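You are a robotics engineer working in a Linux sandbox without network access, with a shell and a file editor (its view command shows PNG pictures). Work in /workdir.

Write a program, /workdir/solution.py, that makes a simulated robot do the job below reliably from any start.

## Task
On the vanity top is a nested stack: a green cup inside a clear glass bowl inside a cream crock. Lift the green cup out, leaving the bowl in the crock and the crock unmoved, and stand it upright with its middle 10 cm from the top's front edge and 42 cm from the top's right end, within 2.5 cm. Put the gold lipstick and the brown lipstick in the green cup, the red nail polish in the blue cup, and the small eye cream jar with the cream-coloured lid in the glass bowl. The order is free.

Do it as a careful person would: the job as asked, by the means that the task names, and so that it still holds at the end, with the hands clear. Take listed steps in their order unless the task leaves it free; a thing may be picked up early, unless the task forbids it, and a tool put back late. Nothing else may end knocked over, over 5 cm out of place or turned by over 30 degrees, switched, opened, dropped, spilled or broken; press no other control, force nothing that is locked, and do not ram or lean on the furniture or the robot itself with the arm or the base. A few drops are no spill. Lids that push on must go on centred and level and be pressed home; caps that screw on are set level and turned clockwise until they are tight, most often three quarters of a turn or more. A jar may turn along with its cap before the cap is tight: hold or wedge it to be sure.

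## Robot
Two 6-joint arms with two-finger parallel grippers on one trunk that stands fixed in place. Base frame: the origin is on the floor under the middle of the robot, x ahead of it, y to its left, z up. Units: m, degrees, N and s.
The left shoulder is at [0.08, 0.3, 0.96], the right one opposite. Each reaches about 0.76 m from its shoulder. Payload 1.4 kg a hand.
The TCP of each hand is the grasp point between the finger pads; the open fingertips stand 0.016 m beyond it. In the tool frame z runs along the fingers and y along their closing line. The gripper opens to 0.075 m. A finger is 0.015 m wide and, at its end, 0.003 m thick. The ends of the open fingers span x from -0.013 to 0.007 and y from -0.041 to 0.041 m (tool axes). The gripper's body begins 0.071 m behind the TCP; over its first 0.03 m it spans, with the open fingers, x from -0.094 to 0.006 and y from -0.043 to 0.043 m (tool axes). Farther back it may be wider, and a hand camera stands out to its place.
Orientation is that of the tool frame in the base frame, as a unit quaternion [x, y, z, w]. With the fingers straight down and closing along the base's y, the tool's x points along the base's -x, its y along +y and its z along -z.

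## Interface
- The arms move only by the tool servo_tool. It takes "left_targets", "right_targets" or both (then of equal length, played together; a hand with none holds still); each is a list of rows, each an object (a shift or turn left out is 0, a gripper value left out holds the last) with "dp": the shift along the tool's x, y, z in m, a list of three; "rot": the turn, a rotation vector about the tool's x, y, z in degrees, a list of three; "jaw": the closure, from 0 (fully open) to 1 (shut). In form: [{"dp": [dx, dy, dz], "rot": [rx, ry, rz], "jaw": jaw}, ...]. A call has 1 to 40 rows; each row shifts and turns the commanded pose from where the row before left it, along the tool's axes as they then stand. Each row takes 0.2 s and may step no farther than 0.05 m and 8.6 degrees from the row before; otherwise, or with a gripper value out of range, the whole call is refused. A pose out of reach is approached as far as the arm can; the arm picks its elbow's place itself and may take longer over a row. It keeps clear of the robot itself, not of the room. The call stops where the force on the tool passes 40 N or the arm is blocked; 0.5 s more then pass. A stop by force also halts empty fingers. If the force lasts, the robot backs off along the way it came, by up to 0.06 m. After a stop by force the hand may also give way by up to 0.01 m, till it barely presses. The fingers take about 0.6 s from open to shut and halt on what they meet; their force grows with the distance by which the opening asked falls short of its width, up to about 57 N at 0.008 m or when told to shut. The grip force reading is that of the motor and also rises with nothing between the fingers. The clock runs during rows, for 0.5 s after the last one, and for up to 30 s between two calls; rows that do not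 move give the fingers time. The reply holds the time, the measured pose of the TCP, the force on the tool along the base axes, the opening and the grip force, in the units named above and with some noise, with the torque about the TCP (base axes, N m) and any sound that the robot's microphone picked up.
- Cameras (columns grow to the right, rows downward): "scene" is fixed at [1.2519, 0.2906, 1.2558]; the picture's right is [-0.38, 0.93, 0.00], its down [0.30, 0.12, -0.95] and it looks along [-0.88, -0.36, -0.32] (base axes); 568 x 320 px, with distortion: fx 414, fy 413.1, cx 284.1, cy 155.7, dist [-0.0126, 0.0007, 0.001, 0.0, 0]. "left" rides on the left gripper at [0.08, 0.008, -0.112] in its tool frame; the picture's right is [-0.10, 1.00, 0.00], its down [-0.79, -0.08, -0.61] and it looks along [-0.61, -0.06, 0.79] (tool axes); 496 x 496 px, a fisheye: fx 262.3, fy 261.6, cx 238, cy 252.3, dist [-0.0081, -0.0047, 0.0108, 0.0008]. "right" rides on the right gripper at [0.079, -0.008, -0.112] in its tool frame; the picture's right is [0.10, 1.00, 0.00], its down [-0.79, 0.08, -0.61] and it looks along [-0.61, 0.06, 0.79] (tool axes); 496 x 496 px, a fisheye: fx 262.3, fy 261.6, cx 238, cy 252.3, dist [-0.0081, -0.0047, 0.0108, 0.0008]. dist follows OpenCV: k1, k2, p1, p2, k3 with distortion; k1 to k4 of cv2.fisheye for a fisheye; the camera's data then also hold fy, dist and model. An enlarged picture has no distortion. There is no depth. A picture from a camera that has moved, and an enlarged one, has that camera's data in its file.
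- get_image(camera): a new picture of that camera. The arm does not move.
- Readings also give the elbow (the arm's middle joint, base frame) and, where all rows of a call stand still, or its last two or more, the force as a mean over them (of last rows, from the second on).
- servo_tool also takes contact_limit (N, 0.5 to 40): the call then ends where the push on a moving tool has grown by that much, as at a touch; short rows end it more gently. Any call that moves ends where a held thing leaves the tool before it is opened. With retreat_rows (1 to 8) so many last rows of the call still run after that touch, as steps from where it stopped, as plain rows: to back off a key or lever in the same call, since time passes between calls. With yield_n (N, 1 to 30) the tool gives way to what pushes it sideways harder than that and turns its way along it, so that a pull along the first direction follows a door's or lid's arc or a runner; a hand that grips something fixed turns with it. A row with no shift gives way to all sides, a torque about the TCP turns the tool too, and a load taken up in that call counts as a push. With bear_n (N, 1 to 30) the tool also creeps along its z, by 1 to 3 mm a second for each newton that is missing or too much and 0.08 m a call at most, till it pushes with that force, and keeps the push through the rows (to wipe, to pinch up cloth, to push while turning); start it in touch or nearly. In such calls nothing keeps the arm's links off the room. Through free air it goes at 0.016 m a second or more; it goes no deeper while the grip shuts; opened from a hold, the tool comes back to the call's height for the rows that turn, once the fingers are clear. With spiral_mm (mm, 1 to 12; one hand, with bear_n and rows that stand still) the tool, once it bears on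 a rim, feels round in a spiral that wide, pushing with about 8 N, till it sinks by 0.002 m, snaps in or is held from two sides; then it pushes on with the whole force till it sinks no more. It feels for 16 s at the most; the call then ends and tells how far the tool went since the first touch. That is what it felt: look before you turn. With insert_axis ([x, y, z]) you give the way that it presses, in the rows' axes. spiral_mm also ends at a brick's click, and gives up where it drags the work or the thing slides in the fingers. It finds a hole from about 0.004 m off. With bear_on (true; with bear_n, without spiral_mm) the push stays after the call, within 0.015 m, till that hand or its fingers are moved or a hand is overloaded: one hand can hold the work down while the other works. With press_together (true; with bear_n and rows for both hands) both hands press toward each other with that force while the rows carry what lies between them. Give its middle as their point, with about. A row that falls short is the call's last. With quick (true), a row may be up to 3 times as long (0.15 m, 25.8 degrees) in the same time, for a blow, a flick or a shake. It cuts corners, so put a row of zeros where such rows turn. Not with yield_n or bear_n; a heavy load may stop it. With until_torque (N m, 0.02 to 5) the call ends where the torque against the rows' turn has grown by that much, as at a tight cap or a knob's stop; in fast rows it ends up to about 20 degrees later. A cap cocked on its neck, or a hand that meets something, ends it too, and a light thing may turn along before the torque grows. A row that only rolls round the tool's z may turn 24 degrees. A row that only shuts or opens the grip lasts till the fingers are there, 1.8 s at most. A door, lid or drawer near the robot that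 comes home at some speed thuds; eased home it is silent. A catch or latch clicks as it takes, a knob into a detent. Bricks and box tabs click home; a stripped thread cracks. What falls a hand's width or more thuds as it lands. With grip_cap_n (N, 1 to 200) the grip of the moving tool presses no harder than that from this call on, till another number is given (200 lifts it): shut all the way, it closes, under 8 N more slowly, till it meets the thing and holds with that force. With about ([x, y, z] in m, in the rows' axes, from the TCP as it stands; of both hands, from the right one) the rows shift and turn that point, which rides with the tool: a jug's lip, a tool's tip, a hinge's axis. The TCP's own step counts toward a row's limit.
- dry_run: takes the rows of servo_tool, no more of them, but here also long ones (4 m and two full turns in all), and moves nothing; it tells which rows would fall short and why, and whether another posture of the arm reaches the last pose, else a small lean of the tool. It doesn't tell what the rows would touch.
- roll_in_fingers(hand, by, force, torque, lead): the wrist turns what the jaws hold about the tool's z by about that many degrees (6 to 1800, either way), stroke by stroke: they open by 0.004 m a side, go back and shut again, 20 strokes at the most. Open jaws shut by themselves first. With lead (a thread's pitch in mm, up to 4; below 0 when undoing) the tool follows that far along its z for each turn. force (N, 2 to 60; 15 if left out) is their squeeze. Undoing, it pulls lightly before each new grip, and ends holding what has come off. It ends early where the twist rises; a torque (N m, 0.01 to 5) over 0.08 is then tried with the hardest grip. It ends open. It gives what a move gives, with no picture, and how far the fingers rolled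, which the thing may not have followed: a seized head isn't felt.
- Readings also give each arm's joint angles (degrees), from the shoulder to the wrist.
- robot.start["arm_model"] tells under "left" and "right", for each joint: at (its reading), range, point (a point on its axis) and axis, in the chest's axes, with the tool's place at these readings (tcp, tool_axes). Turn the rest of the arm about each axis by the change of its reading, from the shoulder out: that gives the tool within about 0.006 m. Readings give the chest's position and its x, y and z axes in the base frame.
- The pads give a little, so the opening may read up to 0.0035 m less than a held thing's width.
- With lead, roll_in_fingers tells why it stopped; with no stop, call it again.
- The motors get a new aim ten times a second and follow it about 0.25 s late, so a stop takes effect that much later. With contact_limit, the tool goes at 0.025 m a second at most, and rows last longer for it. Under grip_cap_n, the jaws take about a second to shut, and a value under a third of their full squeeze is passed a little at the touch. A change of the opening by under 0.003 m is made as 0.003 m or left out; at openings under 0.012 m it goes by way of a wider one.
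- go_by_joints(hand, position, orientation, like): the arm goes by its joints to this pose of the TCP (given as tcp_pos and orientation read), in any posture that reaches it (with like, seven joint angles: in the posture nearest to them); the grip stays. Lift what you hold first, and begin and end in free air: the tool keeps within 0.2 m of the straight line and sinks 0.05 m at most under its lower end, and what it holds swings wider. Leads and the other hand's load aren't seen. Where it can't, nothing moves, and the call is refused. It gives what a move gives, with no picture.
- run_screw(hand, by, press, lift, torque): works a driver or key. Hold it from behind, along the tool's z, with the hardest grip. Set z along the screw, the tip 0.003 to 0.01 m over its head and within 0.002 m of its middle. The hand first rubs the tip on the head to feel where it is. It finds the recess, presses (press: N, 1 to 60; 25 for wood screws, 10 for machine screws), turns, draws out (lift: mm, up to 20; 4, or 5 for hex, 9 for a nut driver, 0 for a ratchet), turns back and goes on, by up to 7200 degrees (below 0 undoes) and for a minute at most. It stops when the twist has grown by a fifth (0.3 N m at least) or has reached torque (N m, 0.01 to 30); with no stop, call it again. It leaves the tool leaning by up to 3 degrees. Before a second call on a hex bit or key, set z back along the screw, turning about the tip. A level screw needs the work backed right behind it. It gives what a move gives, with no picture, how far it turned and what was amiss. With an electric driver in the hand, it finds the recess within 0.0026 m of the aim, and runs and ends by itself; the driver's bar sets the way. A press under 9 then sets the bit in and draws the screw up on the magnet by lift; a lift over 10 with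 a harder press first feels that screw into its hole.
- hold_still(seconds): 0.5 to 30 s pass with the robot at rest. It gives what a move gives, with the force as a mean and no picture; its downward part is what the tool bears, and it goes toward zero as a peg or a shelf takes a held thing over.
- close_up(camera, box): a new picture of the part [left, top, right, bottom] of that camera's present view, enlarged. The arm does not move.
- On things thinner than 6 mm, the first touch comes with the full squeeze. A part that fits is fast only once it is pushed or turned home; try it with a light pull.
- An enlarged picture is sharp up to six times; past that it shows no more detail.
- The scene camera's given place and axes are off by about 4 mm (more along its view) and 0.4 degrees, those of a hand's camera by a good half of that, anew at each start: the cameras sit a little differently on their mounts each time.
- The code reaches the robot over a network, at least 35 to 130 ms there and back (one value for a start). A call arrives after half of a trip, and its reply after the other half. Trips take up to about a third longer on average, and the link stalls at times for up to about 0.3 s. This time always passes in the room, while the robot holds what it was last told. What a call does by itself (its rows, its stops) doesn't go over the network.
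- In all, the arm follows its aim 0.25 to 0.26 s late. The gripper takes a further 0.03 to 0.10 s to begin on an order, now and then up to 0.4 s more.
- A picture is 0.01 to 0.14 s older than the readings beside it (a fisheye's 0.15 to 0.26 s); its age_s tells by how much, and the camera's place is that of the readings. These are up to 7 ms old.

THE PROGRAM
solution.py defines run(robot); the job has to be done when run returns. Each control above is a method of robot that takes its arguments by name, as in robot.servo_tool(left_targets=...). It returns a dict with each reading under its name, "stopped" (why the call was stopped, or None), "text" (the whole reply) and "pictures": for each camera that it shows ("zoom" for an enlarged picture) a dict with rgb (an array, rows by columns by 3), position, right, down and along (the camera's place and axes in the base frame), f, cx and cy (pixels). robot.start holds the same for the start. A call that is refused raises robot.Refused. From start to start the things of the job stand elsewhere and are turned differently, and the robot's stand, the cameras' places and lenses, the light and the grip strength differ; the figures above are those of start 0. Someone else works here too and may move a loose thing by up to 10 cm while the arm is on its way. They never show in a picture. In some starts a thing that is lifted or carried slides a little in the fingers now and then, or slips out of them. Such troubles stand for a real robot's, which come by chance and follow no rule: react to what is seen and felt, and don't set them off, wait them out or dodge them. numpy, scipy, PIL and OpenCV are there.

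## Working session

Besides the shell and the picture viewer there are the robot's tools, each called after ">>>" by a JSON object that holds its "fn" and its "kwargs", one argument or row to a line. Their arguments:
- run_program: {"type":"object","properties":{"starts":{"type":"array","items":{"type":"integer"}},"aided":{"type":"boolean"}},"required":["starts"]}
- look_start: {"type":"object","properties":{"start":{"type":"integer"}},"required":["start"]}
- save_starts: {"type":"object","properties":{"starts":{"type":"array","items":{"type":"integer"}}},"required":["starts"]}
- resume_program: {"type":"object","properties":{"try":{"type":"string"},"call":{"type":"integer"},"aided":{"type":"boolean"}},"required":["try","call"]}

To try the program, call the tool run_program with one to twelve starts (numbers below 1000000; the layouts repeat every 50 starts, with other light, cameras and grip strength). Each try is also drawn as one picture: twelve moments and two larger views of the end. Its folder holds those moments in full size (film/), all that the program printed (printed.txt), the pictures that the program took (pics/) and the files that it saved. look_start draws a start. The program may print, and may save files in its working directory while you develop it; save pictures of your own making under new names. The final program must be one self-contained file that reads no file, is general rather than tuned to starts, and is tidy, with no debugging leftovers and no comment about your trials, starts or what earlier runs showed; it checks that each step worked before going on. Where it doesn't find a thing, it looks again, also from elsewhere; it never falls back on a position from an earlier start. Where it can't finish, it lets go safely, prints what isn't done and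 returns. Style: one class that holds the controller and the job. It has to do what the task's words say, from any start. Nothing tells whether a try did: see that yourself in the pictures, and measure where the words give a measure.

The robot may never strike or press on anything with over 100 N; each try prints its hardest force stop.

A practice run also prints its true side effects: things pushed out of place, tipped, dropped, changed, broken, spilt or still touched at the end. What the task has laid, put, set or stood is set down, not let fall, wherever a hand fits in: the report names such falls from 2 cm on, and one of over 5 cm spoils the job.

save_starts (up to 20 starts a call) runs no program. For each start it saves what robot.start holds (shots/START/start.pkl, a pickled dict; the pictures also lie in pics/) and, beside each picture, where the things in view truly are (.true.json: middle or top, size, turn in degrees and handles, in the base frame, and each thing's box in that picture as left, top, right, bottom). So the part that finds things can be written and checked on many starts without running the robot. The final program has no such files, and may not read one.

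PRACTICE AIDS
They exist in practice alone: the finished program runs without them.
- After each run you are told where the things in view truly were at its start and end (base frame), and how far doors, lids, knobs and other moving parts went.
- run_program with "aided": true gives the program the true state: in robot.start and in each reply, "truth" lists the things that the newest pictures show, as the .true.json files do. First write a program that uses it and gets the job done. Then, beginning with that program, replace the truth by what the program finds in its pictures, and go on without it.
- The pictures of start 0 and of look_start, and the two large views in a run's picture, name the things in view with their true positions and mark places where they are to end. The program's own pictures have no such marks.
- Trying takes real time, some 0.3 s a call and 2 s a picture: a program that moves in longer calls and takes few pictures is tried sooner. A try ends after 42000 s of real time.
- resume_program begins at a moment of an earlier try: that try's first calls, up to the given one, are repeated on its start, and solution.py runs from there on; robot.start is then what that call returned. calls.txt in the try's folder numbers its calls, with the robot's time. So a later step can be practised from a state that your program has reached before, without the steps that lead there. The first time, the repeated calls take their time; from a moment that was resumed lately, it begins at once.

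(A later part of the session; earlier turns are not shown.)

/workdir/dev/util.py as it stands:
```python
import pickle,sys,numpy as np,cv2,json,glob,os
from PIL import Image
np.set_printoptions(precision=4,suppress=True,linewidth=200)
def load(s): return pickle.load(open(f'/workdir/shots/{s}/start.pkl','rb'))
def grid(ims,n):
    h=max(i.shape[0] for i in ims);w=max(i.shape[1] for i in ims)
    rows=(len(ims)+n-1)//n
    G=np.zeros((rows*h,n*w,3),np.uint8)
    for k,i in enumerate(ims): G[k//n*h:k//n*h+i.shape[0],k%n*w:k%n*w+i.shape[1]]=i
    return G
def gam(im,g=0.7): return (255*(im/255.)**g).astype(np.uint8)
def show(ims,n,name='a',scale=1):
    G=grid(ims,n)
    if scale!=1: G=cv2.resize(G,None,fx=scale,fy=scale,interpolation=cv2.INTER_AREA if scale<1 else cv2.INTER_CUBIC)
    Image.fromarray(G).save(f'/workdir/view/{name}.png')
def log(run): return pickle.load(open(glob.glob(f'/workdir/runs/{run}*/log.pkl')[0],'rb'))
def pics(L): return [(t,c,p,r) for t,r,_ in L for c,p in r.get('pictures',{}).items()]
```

>>> {"fn": "run_program", "kwargs": {
  "starts": [0,1,10],
  "aided": true
}}

```text
start 0: the program ran to its end; ended at 422 s after 154 calls; force stops 0; side effects: rinse cup tipped; rinse cup was pushed out of place; rinse cup was dropped, not set down; picture: runs/017_start0/film.png
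truly, at the start (base frame, m): tumbler middle [0.636, -0.099, 0.92], turned -135.0 degrees; right vanity top top [0.643, -0.064, 0.86], turned -135.0 degrees; eye cream jar middle [0.523, -0.014, 0.878], turned -135.0 degrees; glass blending bowl middle [0.636, -0.099, 0.892], turned -135.0 degrees; lipstick middle [0.566, 0.057, 0.893], turned -135.0 degrees; nail polish bottle middle [0.389, -0.12, 0.878], turned -135.0 degrees; rinse cup middle [0.512, -0.192, 0.908], turned 76.0 degrees; lipstick middle [0.445, -0.064, 0.893], turned -135.0 degrees; nail polish cap middle [0.389, -0.12, 0.913], turned -135.0 degrees; lipstick cap middle [0.445, -0.064, 0.91], turned -135.0 degrees; lipstick cap middle [0.566, 0.057, 0.91], turned -135.0 degrees; salt crock middle [0.636, -0.099, 0.898], turned -135.0 degrees; eye cream jar lid middle [0.523, -0.014, 0.893], turned -135.0 degrees; right vanity drawer middle [0.568, -0.105, 0.705], slid to 0.0 (shut 0.0, open 0.328); right tip-out tray middle [0.734, 0.277, 0.717], turned to -0.0 degrees (shut 0.0, open 40.0); room spray middle [0.783, -0.32, 0.981], turned -175.0 degrees
truly, at the end (base frame, m): tumbler middle [0.661, 0.115, 0.908], turned -102.0 degrees; right vanity top top [0.643, -0.064, 0.86], turned -135.0 degrees; eye cream jar middle [0.632, -0.101, 0.901], turned -162.0 degrees; glass blending bowl middle [0.636, -0.099, 0.891], turned -135.0 degrees; rinse cup middle [0.316, -0.346, 0.032], turned 141.0 degrees; lipstick cap middle [0.648, 0.124, 0.936], turned -135.0 degrees; eye cream jar lid middle [0.631, -0.102, 0.916], turned -162.0 degrees; lipstick cap middle [0.671, 0.126, 0.941], turned -119.0 degrees; room spray button middle [0.783, -0.32, 1.114], slid to -0.0 (shut 0.0, open 0.003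); salt crock middle [0.636, -0.099, 0.898], turned -135.0 degrees
truly, parts that move: right vanity drawer slides from 0 (shut) to 328 (open) mm: 0 at the start, 0 to 0 on the way, 0 at the end; right tip-out tray turns from 0 (shut) to 40 (open) degrees: -0 at the start, -0 to -0 on the way, -0 at the end; room spray button slides from 0 (shut) to 3 (open) mm: -0 at the start, -0 to -0 on the way, -0 at the end; detangler spray button slides from 0 (shut) to 6 (open) mm: -0 at the start, -0 to -0 on the way, -0 at the end; curl mist spray button slides from 0 (shut) to 6 (open) mm: -0 at the start, -0 to -0 on the way, -0 at the end
Not done: the nail polish is not in the blue cup.

start 1: the program ran to its end; ended at 354 s after 135 calls; force stops 0; side effects: spa cup tipped; spilled 115 ml or g; spa cup was dropped, not set down; something was spilt; picture: runs/017_start1/film.png
truly, at the start (base frame, m): tumbler middle [0.672, -0.064, 0.92], turned -135.0 degrees; right vanity top top [0.679, -0.028, 0.86], turned -135.0 degrees; eye cream jar middle [0.559, 0.021, 0.878], turned -135.0 degrees; glass blending bowl middle [0.672, -0.064, 0.892], turned -135.0 degrees; lipstick middle [0.601, 0.092, 0.893], turned -135.0 degrees; nail polish bottle middle [0.424, -0.085, 0.878], turned -135.0 degrees; rinse cup middle [0.523, -0.183, 0.908], turned 101.0 degrees; lipstick middle [0.481, -0.028, 0.893], turned -135.0 degrees; nail polish cap middle [0.424, -0.085, 0.913], turned -135.0 degrees; lipstick cap middle [0.481, -0.028, 0.91], turned -135.0 degrees; lipstick cap middle [0.601, 0.092, 0.91], turned -135.0 degrees; eye cream jar lid middle [0.559, 0.021, 0.893], turned -135.0 degrees; right vanity drawer middle [0.603, -0.069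, 0.705], slid to 0.0 (shut 0.0, open 0.328); salt crock middle [0.672, -0.064, 0.898], turned -135.0 degrees; right tip-out tray middle [0.769, 0.313, 0.717], turned to -0.0 degrees (shut 0.0, open 40.0); room spray middle [0.819, -0.284, 0.981], turned -175.0 degrees
truly, at the end (base frame, m): right vanity top top [0.679, -0.028, 0.86], turned -135.0 degrees; eye cream jar middle [0.559, 0.021, 0.878], turned -135.0 degrees; glass blending bowl middle [0.672, -0.064, 0.892], turned -135.0 degrees; lipstick middle [0.601, 0.092, 0.893], turned -135.0 degrees; rinse cup middle [0.524, -0.183, 0.908], turned 99.0 degrees; lipstick middle [0.481, -0.028, 0.893], turned -135.0 degrees; nail polish cap middle [0.52, -0.187, 0.917], turned -165.0 degrees; lipstick cap middle [0.481, -0.028, 0.91], turned -135.0 degrees; lipstick cap middle [0.601, 0.092, 0.91], turned -135.0 degrees
truly, parts that move: right vanity drawer slides from 0 (shut) to 328 (open) mm: 0 at the start, 0 to 0 on the way, 0 at the end; right tip-out tray turns from 0 (shut) to 40 (open) degrees: -0 at the start, -0 to -0 on the way, -0 at the end; room spray button slides from 0 (shut) to 3 (open) mm: -0 at the start, -0 to -0 on the way, -0 at the end; detangler spray button slides from 0 (shut) to 6 (open) mm: -0 at the start, -0 to -0 on the way, -0 at the end; curl mist spray button slides from 0 (shut) to 6 (open) mm: -0 at the start, -0 to -0 on the way, -0 at the end
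Mishap: no way down.
Mishap: no way down.
Mishap: no way down.
Mishap: no way down.
Mishap: no way down.
Mishap: no way down.
Mishap: the green cup is not where it was.
Mishap: no way down.
Mishap: no way down.
Mishap: no way down.
Mishap: no way down.
Mishap: no way down.
Mishap: no way down.
Not done: the nail polish is not in the blue cup.
Not done: the green cup is not at its place.
Not done: the gold lipstick is not in the green cup.
Not done: the brown lipstick is not in the green cup.
Not done: the jar is not in the crock.

start 10: the program ran to its end; ended at 395 s after 164 calls; force stops 0; side effects: none; picture: runs/017_start10/film.png
truly, at the start (base frame, m): tumbler middle [0.707, -0.028, 0.92], turned -135.0 degrees; right vanity top top [0.714, 0.007, 0.86], turned -135.0 degrees; eye cream jar middle [0.594, 0.057, 0.878], turned -135.0 degrees; glass blending bowl middle [0.707, -0.028, 0.892], turned -135.0 degrees; lipstick middle [0.636, 0.127, 0.893], turned -135.0 degrees; nail polish bottle middle [0.46, -0.049, 0.878], turned -135.0 degrees; rinse cup middle [0.571, -0.141, 0.908], turned -171.0 degrees; lipstick middle [0.516, 0.007, 0.893], turned -135.0 degrees; nail polish cap middle [0.46, -0.05, 0.913], turned -135.0 degrees; lipstick cap middle [0.636, 0.127, 0.91], turned -135.0 degrees; eye cream jar lid middle [0.594, 0.057, 0.893], turned -135.0 degrees; lipstick cap middle [0.516, 0.007, 0.91], turned -135.0 degrees; right vanity drawer middle [0.638, -0.034, 0.705], slid to 0.0 (shut 0.0, open 0.328); salt crock middle [0.707, -0.028, 0.898], turned -135.0 degrees; right tip-out tray middle [0.805, 0.348, 0.717], turned to -0.0 degrees (shut 0.0, open 40.0)
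truly, at the end (base frame, m): tumbler middle [0.728, 0.187, 0.908], turned -124.0 degrees; right vanity top top [0.714, 0.007, 0.86], turned -135.0 degrees; eye cream jar middle [0.704, -0.03, 0.897], turned -163.0 degrees; glass blending bowl middle [0.707, -0.028, 0.891], turned -135.0 degrees; rinse cup middle [0.571, -0.143, 0.908], turned -175.0 degrees; folded bath towel middle [0.461, -0.815, 1.064], turned -136.0 degrees; lipstick cap middle [0.715, 0.193, 0.935], turned -132.0 degrees; folded bath towel middle [0.457, -0.81, 1.161], turned -133.0 degrees
truly, parts that move: right vanity drawer slides from 0 (shut) to 328 (open) mm: 0 at the start, 0 to 0 on the way, 0 at the end; right tip-out tray turns from 0 (shut) to 40 (open) degrees: -0 at the start, -0 to -0 on the way, -0 at the end; room spray button slides from 0 (shut) to 3 (open) mm: -0 at the start, -0 to -0 on the way, -0 at the end; detangler spray button slides from 0 (shut) to 6 (open) mm: -0 at the start, -0 to -0 on the way, -0 at the end; curl mist spray button slides from 0 (shut) to 6 (open) mm: -0 at the start, -0 to -0 on the way, -0 at the end
Mishap: row 12 steps farther than a row can; nothing moved.
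Mishap: row 12 steps farther than a row can; nothing moved.
Not done: the nail polish is not in the blue cup.
```

```bash
cd /workdir && sed -n 300,325p dev/job.py; cat runs/017_start0/log.txt | grep -v "^  drive\|^ settle" | cut -c1-260
```

```text
    def seek(self, views, name, least):
        """Seek a thing upright on the top and in the vessel that it may be in, else lying on the top."""
        model, others = make_thing(name, UP), self.landmarks()
        vessel = self.things.get(HOLDERS.get(name))
        found = search(views, model, on_the_top(model, self.spots(), others, False), others)
        if vessel and not vessel.lost:
            inside = search(views, model, in_a_vessel(model, vessel), others)
            if inside.score > max(found.score, least):
                found = inside
                if CHORES[name]:
                    found.thing.within, found.thing.seat = vessel.name, np.linalg.inv(pose_of(vessel)) @ pose_of(found.thing)
        if self.top and name in CHORES and found.score < 0.8 and not (found.thing and found.thing.within):
            lying = search(views, model, on_the_top(model, self.spots(), others, True), others)
            found = lying if lying.score > found.score + 0.05 else found
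        if found.score > least:
            self.enter(found.thing, np.add(found.spread, on_top(0.01)))

    def account(self, views, least):
        """Doubt the things that the views contradict, and seek those that are missing."""
        for thing in self.landmarks():
            seen, borne = np.transpose([agreement(view, thing, self.landmarks(thing.name)) for view in views])
            thing.lost = seen.sum() > 0.5 and not np.any((seen > 0.25) & (borne > 0.5))
        sought = self.missing()
        if "green cup" in sought and "crock" in sought:
            model, others = make_thing("stack", UP), self.landmarks()
            stack = search(views, model, on_the_top(model, self.spots(), others, False), others)
look 1 call 5 scene  ok  
account 1 [('crock', [625.4, -104.0, 860.0], 0, None, [0.84, 0.95]), ('green cup', [625.2, -104.3, 872.0], 0, None, [0.62, 0.97]), ('blue cup', [489.3, -203.1, 860.0], 0, None, [0.52, 0.98]), ('nail polish', [370.8, -125.7, 860.0], 0, None, [0.62, 1.0]), ('gol
look 2 call 6 scene  ok crock:0.8/0.98 green:0.6/0.97 blue :0.5/0.99 nail :0.8/1.00 gold :0.7/1.00 brown:1.0/0.76 
account 1 [] missing ['jar'] 0.0 s
  jaws 7 0.075 -> 0.075 0.0
 lens right [0.8, 0.0, -0.1]
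look 3 call 9 right ROUGH ok crock:1.0/0.96 green:0.6/0.80 blue :0.7/0.97 nail :0.5/1.00 gold :0.4/0.92 brown:0.7/1.00  jump [-13.2, 5.2, 5.7]
account 2 [('jar', [514.7, -14.0, 859.9], 0, None, [1.15, 0.92])] missing [] 1.7 s
  jaws 11 0.075 -> 0.075 0.1
 lens left [0.6, -0.3, 1.4]
look 4 call 13 left ROUGH ok crock:0.8/0.80 green:0.8/0.70 blue :0.9/0.73 nail :0.7/0.82 brown:0.6/0.86 jar:0.5/0.88  jump [-7.0, 3.6, -11.6]
MAP {'crock': [629.1, -100.9], 'green': [629.2, -101.1], 'blue ': [502.0, -195.0], 'nail ': [379.0, -121.0], 'gold ': [557.9, 56.4], 'brown': [435.9, -64.8], 'jar': [515.2, -15.0]} goal [653.0, 112.6]
PLAN nail polish right 0.7 [22.     0.058  1.     0.   ] 5.8 [ 0.     0.    12.     0.012  0.   ] 5.4 s
  jaws 15 0.046 -> 0.0469 0.1
look 5 call 17 right  ok crock:0.1/1.00 blue :0.9/0.96 nail :0.8/0.85 gold :0.3/1.00 brown:0.8/0.94 jar:0.4/0.91 ('nail polish', [380.1, -120.5]) jump [-0.6, -2.9, 1.8]
look 6 call 19 right  ok blue :0.9/0.89 nail :0.7/0.86 gold :0.2/1.00 brown:0.8/0.93 jar:0.4/0.89 ('nail polish', [380.5, -120.4]) jump [0.6, -1.0, -0.4]
  jaws 22 0.0 -> 0.0152 22.7
look 7 call 25 right  ok crock:0.2/0.78 blue :1.0/0.91 brown:0.1/1.00 jar:0.2/0.88  jump [0.4, -0.2, -1.0]
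   hold 0.9394168684476182 pad [2.4, 56.0] pitch 23.6 y 0.6 centre [379.5, -119.4, 901.7] w 0.0152
   truth [('nail poli', [0.386, -0.12, 0.903], 1)]
 way 8.5 [0.    0.    0.    0.018 0.   ]
look 8 call 27 right  ok crock:0.4/0.73 green:0.3/0.95 blue :0.9/0.58 gold :0.6/1.00 brown:1.0/1.00 jar:0.5/0.95 ('blue cup', [506.6, -193.7]) jump [-0.1, -1.9, -0.1]
   hold 0.6389429544760464 pad [3.9, 56.5] pitch 19.8 y 0.7 centre [503.5, -194.9, 991.1] w 0.0152
   truth [('nail poli', [0.504, -0.195, 0.991], 2)]
 way 8.3 [ 0.     0.    12.     0.012  0.   ]
look 9 call 30 right  ok crock:0.4/0.71 green:0.2/0.94 blue :0.9/0.67 gold :0.6/1.00 brown:1.0/0.93 jar:0.8/0.94 ('blue cup', [507.6, -193.5]) jump [0.3, -1.8, 0.1]
   hold 0.4952088324545372 pad [3.6, 56.2] pitch 18.6 y 1.0 centre [511.7, -193.8, 944.8] w 0.0152
   truth [('nail poli', [0.512, -0.194, 0.945], 4)]
  jaws 34 0.0242 -> 0.0199 0.1
look 10 call 37 right  ok crock:0.8/0.91 green:0.8/0.79 blue :0.7/0.02 gold :0.7/0.97 brown:0.8/0.01 jar:0.5/0.96  jump [1.0, -1.5, 1.5]
   truth [('nail poli', [0.461, -0.163, 0.992], 29), ('rinse cup', [0.446, -0.157, 1.014], 29)]
account 1 [] missing ['blue cup', 'nail polish', 'brown lipstick'] 0.4 s
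   !! 38 None ['time: 109.1', 'heard: thud, thud, thud']
look 11 call 39 scene  ok crock:0.8/0.98 green:0.6/0.98 gold :0.7/1.00 jar:0.8/0.99 
   truth [('nail poli', [0.325, -0.336, 0.018], 88), ('rinse cup', [0.315, -0.346, 0.032], 87)]
account 2 [] missing ['blue cup', 'nail polish', 'brown lipstick'] 0.9 s
look 12 call 41 right  ok crock:0.7/0.85 green:0.7/0.63 gold :0.6/1.00 jar:0.7/0.85  jump [0.8, -2.0, 0.2]
   truth [('nail poli', [0.325, -0.334, 0.017], 89), ('rinse cup', [0.316, -0.346, 0.032], 87)]
account 3 [('brown lipstick', [439.4, -63.4, 860.0], 0, None, [2.3, 0.59])] missing ['blue cup', 'nail polish'] 1.5 s
look 13 call 43 right  ok crock:1.0/0.91 green:0.6/0.74 gold :0.6/1.00 brown:0.6/0.83 jar:0.4/0.95  jump [0.1, 1.6, -0.1]
account 4 [] missing ['blue cup', 'nail polish'] 0.9 s
look 14 call 46 left  ok crock:0.8/0.90 green:0.7/0.60 gold :0.3/1.00 brown:0.6/1.00 jar:0.4/0.84  jump [-1.5, 1.1, 3.4]
account 5 [] missing ['blue cup', 'nail polish'] 1.2 s
look 15 call 49 right  ok crock:0.8/0.76 green:0.7/0.81 gold :0.7/1.00 brown:1.0/1.00 jar:0.5/0.89  jump [-0.2, -2.6, 5.0]
account 6 [] missing ['blue cup', 'nail polish'] 1.5 s
look 16 call 52 left  ok crock:0.8/0.84 green:0.7/0.90 gold :0.6/0.96 brown:0.5/1.00 jar:0.5/0.96  jump [-2.1, -0.5, 0.6]
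account 7 [] missing ['blue cup', 'nail polish'] 1.6 s
MAP {'crock': [632.1, -100.4], 'green': [632.6, -99.7], 'blue ': [505.7, -190.3], 'nail ': [504.7, -189.3], 'gold ': [561.1, 57.6], 'brown': [439.2, -63.7], 'jar': [518.6, -13.7]} goal [654.9, 114.4]
PLAN green cup left 8.6 [66.     0.077 15.    10.   ] 0.4 [0. 0. 0. 0. 0.] 1.3 s
  jaws 53 0.075 -> 0.075 0.1
look 17 call 55 left  ok crock:1.0/0.96 green:0.5/0.97 gold :0.1/0.63 jar:0.3/1.00 ('green cup', [633.0, -102.2]) jump [4.0, 1.5, -4.0]
look 18 call 57 left  ok crock:1.0/0.94 green:0.4/0.95 jar:0.1/1.00 ('green cup', [632.7, -101.9]) jump [0.7, 0.3, -0.8]
  jaws 59 0.0 -> 0.0704 22.2
look 19 call 62 left  ok crock:0.5/0.91  jump [-2.2, -2.3, -3.1]
   hold 1.0 pad [1.1, 77.5] pitch 68.7 y -0.1 centre [631.3, -105.7, 994.4] w 0.0703
   truth [('tumbler', [0.636, -0.107, 0.995], 10)]
 way 0.6 [0. 0. 0. 0. 0.]
look 20 call 64 left  ok crock:0.5/0.89 gold :0.2/1.00  jump [-0.4, -1.8, 2.5]
   hold 0.9889318354233633 pad [0.7, 77.5] pitch 69.4 y 0.2 centre [654.8, 112.7, 949.5] w 0.0703
   truth [('tumbler', [0.659, 0.113, 0.95], 5)]
 way 0.6 [0. 0. 0. 0. 0.]
look 21 call 68 left  ok crock:0.5/0.86 gold :0.3/1.00  jump [-0.5, 0.1, -0.0]
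   hold 0.9996352405898484 pad [0.6, 77.6] pitch 69.7 y 0.3 centre [654.1, 114.0, 928.7] w 0.0703
   truth [('tumbler', [0.658, 0.114, 0.929], 5)]
  jaws 76 0.075 -> 0.075 0.0
look 22 call 79 left  ok crock:0.9/0.81 green:0.6/0.97 gold :0.4/1.00 brown:1.0/1.00 jar:0.5/0.98  jump [1.8, 2.7, 3.5]
   truth [('tumbler', [0.661, 0.115, 0.908], 0)]
account 1 [] missing ['blue cup', 'nail polish'] 0.1 s
MAP {'crock': [632.2, -99.9], 'green': [657.8, 115.6], 'blue ': [505.7, -190.4], 'nail ': [504.8, -189.4], 'gold ': [561.0, 57.1], 'brown': [438.9, -63.2], 'jar': [518.2, -14.3]} goal [654.8, 114.4]
PLAN gold lipstick left 2.3 [50.     0.061  1.     0.   ] 4.8 [0.    7.    0.    0.006 1.   ] 5.7 s
  jaws 80 0.048 -> 0.0479 0.0
look 23 call 82 left  ok crock:0.7/0.92 green:0.9/0.91 gold :0.7/0.95 brown:1.0/0.86 jar:0.8/0.97 ('gold lipstick', [562.0, 57.1]) jump [-1.5, 0.5, -0.1]
look 24 call 84 left  ok crock:0.7/0.91 green:0.9/0.96 gold :0.7/0.98 brown:0.2/0.69 jar:0.8/0.93 ('gold lipstick', [562.4, 57.1]) jump [-0.0, -0.1, -0.6]
  jaws 87 0.0 -> 0.0202 20.9
look 25 call 90 left  ok crock:0.8/0.93 green:1.0/0.93 jar:0.8/0.95  jump [0.2, 0.1, -1.3]
   hold 1.0 pad [1.8, 59.5] pitch 51.6 y -0.2 centre [560.7, 58.6, 917.5] w 0.0202
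   truth [('lipstick', [0.565, 0.058, 0.917], 0)]
 way 5.0 [0.    7.    0.    0.012 1.   ]
look 26 call 92 left  ok crock:0.5/0.95 green:0.7/1.00 ('green cup', [657.1, 116.1]) jump [-0.4, -2.7, 2.4]
   hold 0.9818695803466767 pad [1.2, 59.4] pitch 51.4 y -0.2 centre [663.2, 109.5, 1010.5] w 0.0202
   truth [('lipstick', [0.667, 0.109, 1.009], 8)]
 way 4.9 [0.    7.    0.    0.012 1.   ]
look 27 call 95 left  ok crock:0.6/0.95 green:0.9/0.86 ('green cup', [656.4, 116.1]) jump [-0.0, -0.5, -1.2]
   hold 0.7063512670286785 pad [0.9, 59.4] pitch 51.3 y -0.3 centre [663.9, 113.9, 967.5] w 0.0202
   truth [('lipstick', [0.667, 0.114, 0.966], 8)]
  jaws 98 0.0292 -> 0.0292 0.0
look 28 call 101 left  ok crock:1.0/0.82 green:0.7/0.71 brown:1.0/1.00 jar:0.7/0.84  jump [-0.6, -0.1, 1.8]
   truth [('lipstick', [0.658, 0.119, 0.925], 29)]
account 1 [] missing ['blue cup', 'nail polish', 'gold lipstick'] 0.1 s
look 29 call 103 scene  ok crock:1.0/0.99 green:1.0/0.85 brown:0.8/0.94 jar:0.8/0.99 
account 2 [('gold lipstick', [654.0, 109.6, 892.3], 18, 'green cup', [0.32, 0.82])] missing ['blue cup', 'nail polish'] 0.4 s
MAP {'crock': [632.4, -99.7], 'green': [658.0, 117.0], 'blue ': [505.8, -190.4], 'nail ': [504.9, -189.4], 'gold ': [654.0, 109.6], 'brown': [440.1, -63.3], 'jar': [518.9, -13.8]} goal [654.8, 114.3]
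PLAN brown lipstick left 2.6 [54.     0.061  1.     0.   ] 8.7 [ 0.     0.    12.     0.018  1.   ] 7.4 s
  jaws 104 0.048 -> 0.0482 0.1
look 30 call 106 left  ok crock:0.7/0.79 green:0.6/0.96 brown:1.0/1.00 jar:0.8/0.95 ('brown lipstick', [442.5, -64.8]) jump [1.1, 3.8, -3.4]
look 31 call 108 left  ok crock:0.6/0.85 green:0.5/0.95 brown:1.0/0.99 jar:0.8/0.94 ('brown lipstick', [441.8, -64.5]) jump [0.6, 1.1, -1.2]
  jaws 113 0.0 -> 0.0203 21.5
look 32 call 116 left  ok crock:0.8/0.89 green:0.3/1.00 jar:0.8/0.93  jump [-0.1, 0.5, -1.6]
   hold 0.9767441860465116 pad [0.4, 57.4] pitch 54.9 y 0.6 centre [440.7, -63.4, 918.7] w 0.0203
   truth [('lipstick', [0.445, -0.063, 0.918], 1)]
 way 9.7 [-15.      0.     12.      0.018   1.   ]
look 33 call 118 left  ok crock:0.7/0.99 green:0.6/1.00 ('green cup', [658.0, 115.8]) jump [0.5, -0.1, 2.9]
   hold 0.9790572346645593 pad [0.2, 57.5] pitch 54.8 y 0.4 centre [672.2, 104.2, 1011.3] w 0.0203
   truth [('lipstick', [0.658, 0.119, 0.924], 29), ('lipstick', [0.675, 0.104, 1.011], 13)]
 way 9.7 [-15.      0.     12.      0.018   1.   ]
look 34 call 120 left  ok crock:0.8/0.96 green:0.7/0.93 ('green cup', [657.6, 116.0]) jump [0.6, 0.9, 0.5]
   hold 0.5758560731319595 pad [0.5, 57.3] pitch 54.4 y 0.3 centre [672.9, 107.2, 974.9] w 0.0203
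   truth [('lipstick', [0.675, 0.108, 0.974], 7)]
  jaws 125 0.0293 -> 0.0293 0.1
look 35 call 128 left  ok crock:1.0/0.87 green:0.7/0.52 jar:0.5/0.96  jump [-0.4, 0.4, 1.3]
   truth [('lipstick', [0.652, 0.122, 0.92], 17), ('lipstick', [0.673, 0.119, 0.926], 27)]
account 1 [] missing ['blue cup', 'nail polish', 'brown lipstick'] 0.2 s
look 36 call 130 scene  ok crock:1.0/0.99 green:1.0/0.87 jar:0.8/0.98 
account 2 [] missing ['blue cup', 'nail polish', 'brown lipstick'] 0.4 s
look 37 call 132 left  ok crock:1.0/0.73 green:0.7/0.65 jar:0.5/0.82  jump [-0.1, 0.8, 2.3]
account 3 [('brown lipstick', [668.7, 121.5, 892.3], 12, 'green cup', [0.59, 0.7])] missing ['blue cup', 'nail polish'] 0.4 s
MAP {'crock': [632.4, -99.6], 'green': [658.1, 117.0], 'blue ': [505.9, -190.3], 'nail ': [505.0, -189.4], 'gold ': [654.1, 109.3], 'brown': [668.7, 121.5], 'jar': [519.4, -13.7]} goal [654.8, 114.3]
PLAN jar right 1.7 [42.    0.03  2.    0.  ] 5.1 [-15.      0.     12.      0.012   0.   ] 2.5 s
  jaws 134 0.064 -> 0.0642 0.1
look 38 call 136 right  ok crock:0.8/0.88 green:1.0/0.92 jar:0.8/0.86 ('jar', [518.0, -13.2]) jump [0.4, 1.9, -4.1]
look 39 call 138 right  ok crock:0.8/0.93 green:0.7/1.00 jar:0.8/0.98 ('jar', [517.8, -13.3]) jump [0.8, 0.0, -1.3]
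  jaws 140 0.0 -> 0.0372 21.2
look 40 call 143 right  ok crock:1.0/0.89 green:0.3/1.00  jump [-0.1, -0.0, -1.7]
   hold 1.0 pad [1.5, 31.1] pitch 42.3 y 0.3 centre [514.6, -15.4, 898.4] w 0.0372
   truth [('eye cream', [0.52, -0.016, 0.898], 1)]
 way 4.9 [-15.      0.     12.      0.012   0.   ]
look 41 call 145 right  ok crock:0.8/0.88 green:1.0/0.86 ('crock', [631.0, -99.0]) jump [0.0, 1.4, -1.3]
   hold 0.9498470920900133 pad [1.8, 31.1] pitch 42.6 y 0.2 centre [632.2, -101.3, 968.8] w 0.0372
   truth [('eye cream', [0.637, -0.101, 0.969], 11)]
 way 4.8 [-15.      0.     12.      0.012   0.   ]
look 42 call 147 right  ok crock:0.8/0.94 green:1.0/0.95 ('crock', [630.9, -98.9]) jump [0.2, 0.5, -1.0]
   hold 0.9439088581315299 pad [1.6, 32.1] pitch 37.0 y 0.4 centre [635.1, -98.5, 937.1] w 0.0372
   truth [('eye cream', [0.639, -0.099, 0.938], 6)]
  jaws 150 0.0462 -> 0.0462 0.0
look 43 call 153 right  ok crock:0.9/0.81 green:1.0/0.76  jump [1.2, -0.9, 0.3]
   truth [('eye cream', [0.632, -0.101, 0.901], 9), ('glass ble', [0.636, -0.099, 0.891], 0)]
account 1 [('jar', [636.2, -106.5, 879.9], 14, 'crock', [0.67, 0.96])] missing ['blue cup', 'nail polish'] 0.5 s
MAP {'crock': [632.1, -100.0], 'green': [657.4, 116.3], 'blue ': [506.0, -190.1], 'nail ': [505.1, -189.1], 'gold ': [653.6, 108.9], 'brown': [668.2, 120.9], 'jar': [636.4, -106.5]} goal [655.1, 114.5]
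DONE {'nail polish': False, 'green cup': True, 'gold lipstick': True, 'brown lipstick': True, 'jar': True}
```

View /workdir/runs/017_start0/film.png

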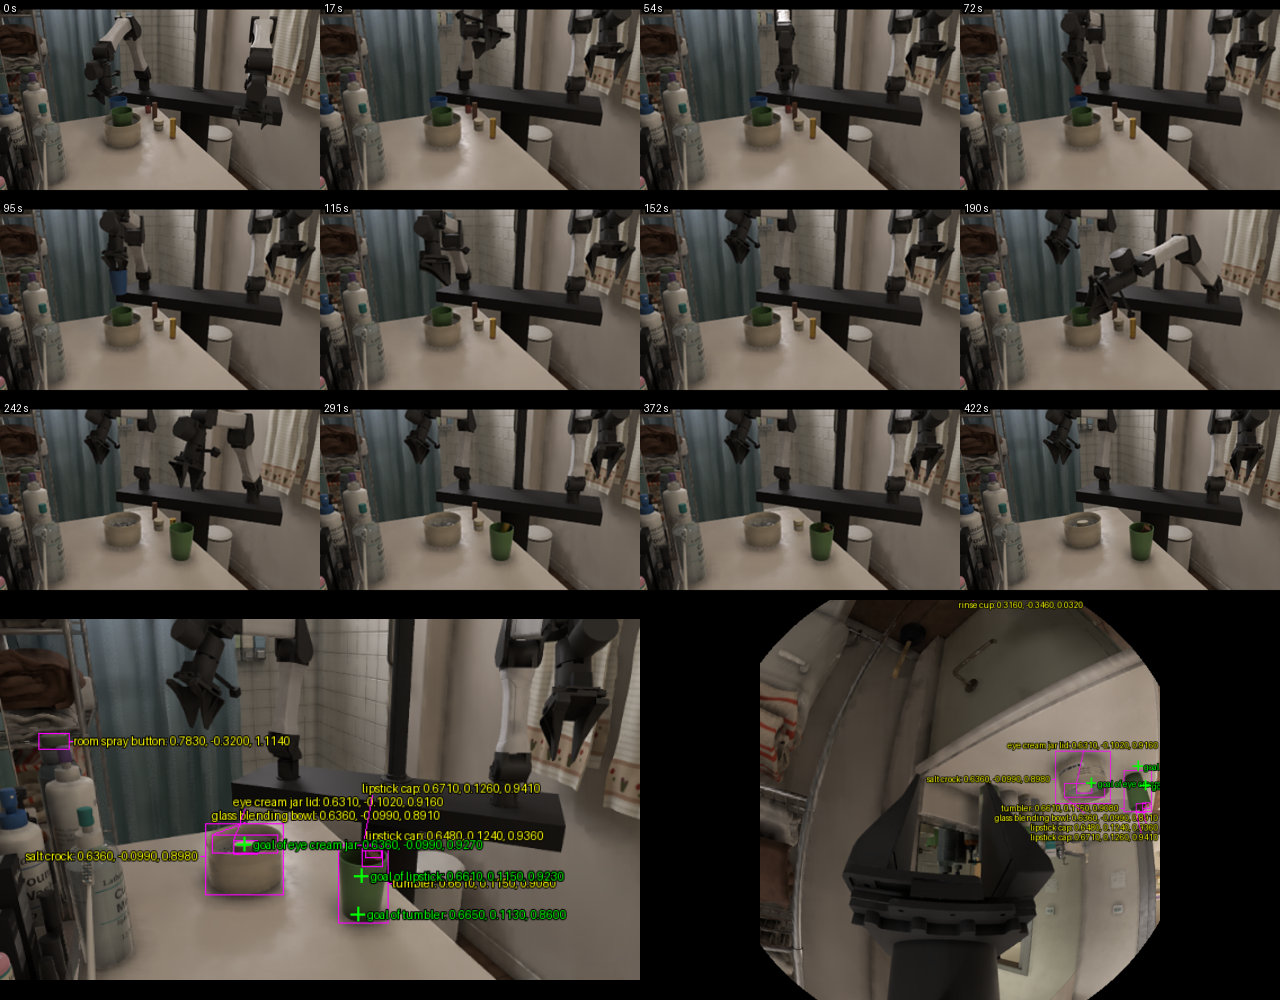

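```bash
cd /workdir && sed -n '/^look 8 /,/^look 11 /p' runs/017_start0/log.txt | cut -c1-260; cat dev/tr.py dev/vv.py; cd dev; python tr.py 017_start0 "nail polish bottle,rinse cup" 27 38
```

```text
look 8 call 27 right  ok crock:0.4/0.73 green:0.3/0.95 blue :0.9/0.58 gold :0.6/1.00 brown:1.0/1.00 jar:0.5/0.95 ('blue cup', [506.6, -193.7]) jump [-0.1, -1.9, -0.1]
   hold 0.6389429544760464 pad [3.9, 56.5] pitch 19.8 y 0.7 centre [503.5, -194.9, 991.1] w 0.0152
   truth [('nail poli', [0.504, -0.195, 0.991], 2)]
 way 8.3 [ 0.     0.    12.     0.012  0.   ]
  drive 28 r err(tool) [2.5, 0.2, 1.7] dq [-0.2, -8.6, 15.2, -14.7, -0.6, 0.2] eq [-0.06, 0.23, 0.09, 0.33, -0.21, 0.18] load 0.84 F [4.6, 1.0, 1.9]
 settle 1 [2.5, 0.2, 1.7] [ 0.1  0.7 -0.1]
  drive 29 r err(tool) [-0.1, 0.3, -0.5] dq [0.1, 4.3, 2.6, -1.6, 0.2, -0.2] eq [0.11, -0.2, 0.22, -0.18, 0.17, -0.13] load 0.79 F [-3.2, -0.8, -1.0]
look 9 call 30 right  ok crock:0.4/0.71 green:0.2/0.94 blue :0.9/0.67 gold :0.6/1.00 brown:1.0/0.93 jar:0.8/0.94 ('blue cup', [507.6, -193.5]) jump [0.3, -1.8, 0.1]
   hold 0.4952088324545372 pad [3.6, 56.2] pitch 18.6 y 1.0 centre [511.7, -193.8, 944.8] w 0.0152
   truth [('nail poli', [0.512, -0.194, 0.945], 4)]
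 settle 0 [-0.2, -1.1, -1.0] [-0.3 -0.2  0. ]
  drive 31 r err(tool) [1.5, 0.6, 1.9] dq [0.0, 3.0, 0.5, -0.3, -0.2, 0.2] eq [0.03, 0.06, 0.37, -0.19, -0.06, 0.23] load 0.86 F [-4.5, -1.1, -1.8]
 settle 0 [1.5, 0.6, 1.9] [ 0.1  0.3 -0.2]
  drive 32 r err(tool) [-5.5, -1.1, -4.2] dq [-0.0, 3.1, -0.3, -0.0, 0.1, -0.2] eq [-0.06, -0.27, -0.71, -0.13, 0.16, -0.17] load 0.86 F [-0.8, -0.4, 1.0]
  drive 33 r err(tool) [1.6, 1.1, 3.7] dq [0.1, 0.3, 1.4, -0.5, -0.2, 0.2] eq [0.09, 0.33, 0.34, -0.33, -0.15, -0.07] load 0.0 F [0.4, 0.4, 1.8]
  jaws 34 0.0242 -> 0.0199 0.1
  drive 35 r err(tool) [1.9, 0.1, 3.5] dq [-0.0, 1.5, -29.7, 28.2, -0.0, -0.0] eq [0.02, 0.22, 0.51, -0.05, 0.01, 0.04] load 0.0 F [-6.9, -0.9, -4.7]
  drive 36 r err(tool) [0.3, 3.7, 4.5] dq [6.8, -31.4, 49.3, -22.2, -13.7, -109.8] eq [-0.03, 0.8, -0.17, 0.72, 0.06, 0.23] load 0.0 F [3.6, 0.2, 0.7]
look 10 call 37 right  ok crock:0.8/0.91 green:0.8/0.79 blue :0.7/0.02 gold :0.7/0.97 brown:0.8/0.01 jar:0.5/0.96  jump [1.0, -1.5, 1.5]
   truth [('nail poli', [0.461, -0.163, 0.992], 29), ('rinse cup', [0.446, -0.157, 1.014], 29)]
account 1 [] missing ['blue cup', 'nail polish', 'brown lipstick'] 0.4 s
   !! 38 None ['time: 109.1', 'heard: thud, thud, thud']
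  drive 38 r err(tool) [3.6, 0.6, 2.7] dq [-38.7, -16.3, 6.1, 1.0, 9.3, 102.3] eq [0.17, 0.48, 0.18, 0.54, 0.12, -0.27] load 0.0 F [2.1, 0.0, 0.5]
look 11 call 39 scene  ok crock:0.8/0.98 green:0.6/0.98 gold :0.7/1.00 jar:0.8/0.99 
from util import *
run,name,a,b=sys.argv[1],sys.argv[2].split(','),int(sys.argv[3]),int(sys.argv[4])
st,D,SN=log(run)
for i,(k,kw,r) in enumerate(D):
    if a<=i+1<=b and 'left_width' in r:
        h='left' if 'left_targets' in kw or kw.get('hand')=='left' else 'right'
        print(i+1,h[0],r[h+'_width'],[(t['name'][:8],t['centre'],t['tilt'],t['foot_top_z'][0]) for t in r.get('truth') or [] if any(t['name']==n for n in name)])
import sys,glob,cv2
from util import *
run=glob.glob(f'/workdir/runs/{sys.argv[1]}*')[0]; ks=sys.argv[2].split(',')
ims=[]
for k in ks:
    im=cv2.imread(f'{run}/v{int(k):02d}.jpg')[...,::-1]
    if im.shape[0]==496: im=im[::-1,::-1]
    im=im.copy(); cv2.putText(im,k,(5,20),0,0.7,(255,255,255),2); ims.append(im)
show(ims,min(len(ims),int(sys.argv[3]) if len(sys.argv)>3 else 4),'a',float(sys.argv[4]) if len(sys.argv)>4 else 1)
28 r 0.0152 [('nail pol', [0.514, -0.192, 0.99], 9, 0.97), ('rinse cu', [0.512, -0.192, 0.908], 0, 0.86)]
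29 r 0.0152 [('nail pol', [0.512, -0.194, 0.945], 4, 0.926), ('rinse cu', [0.512, -0.192, 0.908], 0, 0.86)]
31 r 0.0152 [('nail pol', [0.509, -0.193, 0.917], 2, 0.898), ('rinse cu', [0.512, -0.192, 0.908], 0, 0.86)]
32 r 0.0152 [('nail pol', [0.512, -0.194, 0.9], 2, 0.882), ('rinse cu', [0.512, -0.192, 0.908], 0, 0.86)]
33 r 0.0152 [('nail pol', [0.507, -0.194, 0.887], 3, 0.868), ('rinse cu', [0.512, -0.192, 0.908], 0, 0.86)]
34 r 0.0199 [('nail pol', [0.507, -0.193, 0.882], 1, 0.864), ('rinse cu', [0.513, -0.192, 0.908], 1, 0.86)]
35 r 0.0202 [('nail pol', [0.486, -0.198, 0.995], 1, 0.977), ('rinse cu', [0.492, -0.197, 1.021], 1, 0.972)]
36 r 0.0204 [('nail pol', [0.461, -0.163, 0.992], 29, 0.967), ('rinse cu', [0.446, -0.157, 1.014], 29, 0.954)]
38 r 0.0242 [('nail pol', [0.329, -0.343, 0.019], 92, -0.001), ('rinse cu', [0.316, -0.346, 0.032], 87, -0.019)]
```

```bash
cd /workdir && cat runs/017_start1/log.txt | grep -v "^  drive\|^ settle" | cut -c1-240 | head -90
```

```text
look 1 call 5 scene  ok  
account 1 [('crock', [673.8, -69.3, 860.0], 0, None, [0.84, 0.95]), ('green cup', [678.0, -66.5, 872.0], 0, None, [0.59, 0.88]), ('blue cup', [524.2, -187.3, 860.0], 0, None, [0.54, 1.0]), ('nail polish', [429.7, -86.1, 860.0], 0, None, [0.
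look 2 call 6 scene  ok crock:0.8/0.98 green:0.6/0.92 blue :0.6/0.99 nail :0.7/1.00 gold :0.8/0.99 brown:1.0/0.74 
account 1 [] missing ['jar'] 0.0 s
  jaws 7 0.075 -> 0.075 0.0
look 3 call 9 right ROUGH ok crock:0.8/0.90 green:1.0/0.56 blue :0.7/1.00 nail :0.5/1.00 gold :0.6/0.90 brown:0.6/0.02  jump [-0.5, -7.3, -10.8]
account 2 [('jar', [559.4, 19.3, 860.0], 0, None, [1.27, 0.95])] missing [] 1.6 s
  jaws 11 0.075 -> 0.075 0.0
 lens left [0.3, -0.6, 4.1]
look 4 call 13 left ROUGH ok crock:0.7/0.73 green:0.6/0.77 blue :1.0/0.84 nail :0.5/0.81 gold :0.6/1.00 brown:0.5/0.01 jar:0.7/0.74  jump [-5.1, -0.2, 6.3]
MAP {'crock': [673.3, -67.4], 'green': [673.7, -67.3], 'blue ': [521.2, -188.4], 'nail ': [422.6, -88.3], 'gold ': [602.9, 90.5], 'brown': [452.9, -44.4], 'jar': [560.1, 18.7]} goal [697.8, 146.4]
PLAN nail polish right 1.0 [22.     0.058 10.     0.   ] 5.9 [ 0.     0.    12.     0.012  0.   ] 4.5 s
  jaws 15 0.046 -> 0.0476 0.1
look 5 call 17 right  ok crock:0.4/0.70 green:0.2/0.93 blue :1.0/0.78 nail :0.8/0.74 gold :0.6/1.00 brown:0.7/0.32 jar:0.4/0.92 ('nail polish', [419.5, -87.3]) jump [-0.9, -1.3, 0.7]
look 6 call 19 right  ok crock:0.5/0.72 green:0.2/0.94 blue :0.9/0.72 nail :0.8/0.79 gold :0.4/0.90 brown:0.6/0.33 jar:0.5/0.91 ('nail polish', [420.2, -86.9]) jump [1.5, -0.2, -0.4]
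  jaws 21 0.0 -> 0.0148 22.6
look 7 call 24 right  ok crock:0.6/0.73 green:0.3/0.95 blue :0.8/0.71 gold :0.2/0.73 brown:0.1/0.08 jar:0.1/0.69  jump [0.5, 0.1, -1.5]
   hold 0.8869513247889614 pad [1.5, 59.7] pitch 21.1 y 0.2 centre [420.2, -86.5, 896.9] w 0.0148
   truth [('nail poli', [0.422, -0.085, 0.9], 1)]
 way 6.1 [ 0.     0.    12.     0.012  0.   ]
look 8 call 26 right  ok crock:0.4/0.70 green:0.4/0.93 blue :0.9/0.54 gold :0.6/1.00 brown:1.0/0.30 jar:0.5/0.84 ('blue cup', [517.3, -195.7]) jump [-6.5, -5.7, 5.4]
   hold 0.7022787637168203 pad [1.8, 62.4] pitch 18.8 y -0.1 centre [525.4, -192.5, 997.6] w 0.0148
   truth [('nail poli', [0.53, -0.179, 0.998], 11)]
 way 5.2 [ 0.     0.    12.     0.006  0.   ]
look 9 call 29 right  ok crock:0.4/0.71 green:0.2/0.88 blue :0.9/0.55 gold :0.6/0.96 brown:1.0/0.33 jar:0.6/0.92 ('blue cup', [518.6, -198.1]) jump [-0.3, -2.2, -0.6]
   hold 0.4589044195696528 pad [1.7, 61.0] pitch 14.9 y 0.4 centre [524.2, -194.9, 942.0] w 0.0148
   truth [('nail poli', [0.526, -0.181, 0.942], 3)]
  jaws 32 0.0238 -> 0.0238 0.1
  jaws 34 0.075 -> 0.075 0.1
 lens right [-0.3, 0.5, 1.6]
look 10 call 36 right  ok crock:0.8/0.56 green:0.8/0.87 blue :0.7/0.98 gold :0.7/1.00 brown:0.5/0.07 jar:0.5/0.95  jump [-3.7, -0.6, 1.3]
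   truth [('nail poli', [0.52, -0.187, 0.882], 0), ('rinse cup', [0.524, -0.183, 0.908], 0)]
account 1 [] missing ['nail polish'] 0.1 s
look 11 call 38 scene  ok crock:0.8/0.98 green:0.6/0.88 blue :0.6/0.97 gold :0.8/1.00 brown:0.8/0.68 jar:0.8/0.98 
account 2 [] missing ['nail polish'] 0.4 s
look 12 call 40 right  ok crock:0.9/0.74 green:0.8/0.63 blue :0.8/0.97 gold :0.6/0.89 brown:0.5/0.07 jar:0.5/0.97  jump [-0.5, -0.8, 5.1]
account 3 [] missing ['nail polish'] 0.8 s
look 13 call 42 right  ok crock:0.7/0.66 green:0.8/0.70 blue :0.5/0.91 gold :0.7/1.00 brown:0.6/0.07 jar:0.5/0.95  jump [2.3, 1.2, -2.5]
account 4 [] missing ['nail polish'] 0.8 s
look 14 call 45 left  ok crock:0.9/0.82 green:0.9/0.59 blue :0.6/0.97 gold :0.3/1.00 brown:0.7/0.00 jar:0.4/0.89  jump [-1.1, -2.8, 0.4]
account 5 [] missing ['nail polish'] 1.0 s
look 15 call 48 right  ok crock:0.9/0.70 green:0.9/0.58 blue :0.8/0.97 gold :0.6/1.00 brown:0.2/0.00 jar:0.5/0.99  jump [1.2, 2.0, 1.8]
account 6 [] missing ['nail polish'] 1.1 s
look 16 call 51 left  ok crock:0.8/0.67 green:0.7/0.81 blue :1.0/0.78 gold :0.7/0.96 brown:0.5/0.38 jar:0.5/0.85  jump [-1.8, -4.8, -2.0]
account 7 [] missing ['nail polish'] 1.3 s
MAP {'crock': [675.8, -71.0], 'green': [675.3, -70.8], 'blue ': [521.7, -191.0], 'nail ': [520.9, -190.3], 'gold ': [605.4, 88.5], 'brown': [469.8, -38.7], 'jar': [561.5, 16.5]} goal [700.5, 144.3]
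PLAN green cup left 11.8 [74.     0.077 16.    10.   ] 3.7 [0. 0. 0. 0. 0.] 1.2 s
  jaws 52 0.075 -> 0.075 0.1
look 17 call 54 left  ok crock:1.0/0.85 green:0.4/0.91 blue :0.1/0.93 jar:0.3/0.53 ('green cup', [674.3, -71.0]) jump [0.9, -1.7, -5.6]
look 18 call 56 left  ok crock:0.9/0.94 green:0.3/0.98 jar:0.1/0.95 ('green cup', [675.7, -71.1]) jump [-0.4, -1.3, -2.6]
  jaws 59 0.0 -> 0.0704 22.2
look 19 call 62 left  ok crock:0.5/0.80  jump [0.3, 0.3, -3.7]
   hold 0.9523980334260536 pad [2.8, 78.3] pitch 77.4 y 1.5 centre [676.6, -67.8, 998.1] w 0.0702
   truth [('tumbler', [0.677, -0.06, 0.999], 11)]
 way inf [-30.   0.   0.   0.   0.]
MISHAP put call 62 no way down
look 20 call 64 left  ok crock:0.5/0.98  jump [-0.4, -0.8, -1.5]
   hold 0.9486444838090738 pad [2.8, 78.4] pitch 77.7 y 1.6 centre [676.3, -67.2, 1020.1] w 0.0702
   truth [('tumbler', [0.677, -0.06, 1.02], 11)]
look 21 call 65 scene  ok crock:1.0/0.97 blue :0.6/0.25 gold :0.8/1.00 brown:0.8/0.96 jar:0.8/0.99 
account 2 [] missing ['blue cup', 'nail polish'] 0.2 s
 way inf [-30.   0.   0.   0.   0.]
MISHAP put call 65 no way down
look 22 call 67 left  ok crock:0.5/0.97  jump [-0.1, -0.3, -0.8]
   hold 0.960452429319105 pad [2.7, 78.4] pitch 77.7 y 1.7 centre [677.5, -66.0, 1021.1] w 0.0702
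   truth [('tumbler', [0.677, -0.06, 1.021], 11)]
look 23 call 68 scene  ok crock:1.0/0.99 gold :0.8/0.99 brown:0.8/0.96 jar:0.8/1.00 
account 2 [] missing ['blue cup', 'nail polish'] 0.2 s
 way inf [-30.   0.   0.   0.   0.]
MISHAP put call 68 no way down
look 24 call 70 left  ok crock:0.5/0.95  jump [-0.2, -0.5, -0.9]
   hold 0.9670621285248249 pad [2.8, 78.4] pitch 77.8 y 1.7 centre [677.7, -65.5, 1021.6] w 0.0702
   truth [('tumbler', [0.677, -0.06, 1.022], 11)]
look 25 call 71 scene  ok crock:1.0/0.98 gold :0.8/0.99 brown:0.8/0.97 jar:0.8/1.00 
account 2 [] missing ['blue cup', 'nail polish'] 0.3 s
 way inf [-30.   0.   0.   0.   0.]
MISHAP put call 71 no way down
look 26 call 73 left  ok crock:0.5/0.94  jump [-0.1, -0.4, -0.9]
   hold 0.959344146517437 pad [2.8, 78.4] pitch 77.8 y 1.7 centre [677.9, -65.3, 1022.1] w 0.0702
look 27 call 74 scene  ok crock:1.0/0.97 gold :0.8/0.99 brown:0.8/0.97 jar:0.8/1.00 
account 2 [] missing ['blue cup', 'nail polish'] 0.2 s
 way inf [-30.   0.   0.   0.   0.]
MISHAP put call 74 no way down
look 28 call 76 left  ok crock:0.5/0.95  jump [0.0, -0.1, -0.9]
   hold 0.962408426395105 pad [2.8, 78.4] pitch 77.8 y 1.7 centre [678.1, -65.1, 1022.6] w 0.0702
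   truth [('tumbler', [0.677, -0.06, 1.023], 11)]
look 29 call 77 scene  ok crock:1.0/0.97 gold :0.8/0.99 brown:0.8/0.97 jar:0.8/1.00 
account 2 [] missing ['blue cup', 'nail polish'] 0.2 s
 way inf [-30.   0.   0.   0.   0.]
MISHAP put call 77 no way down
```

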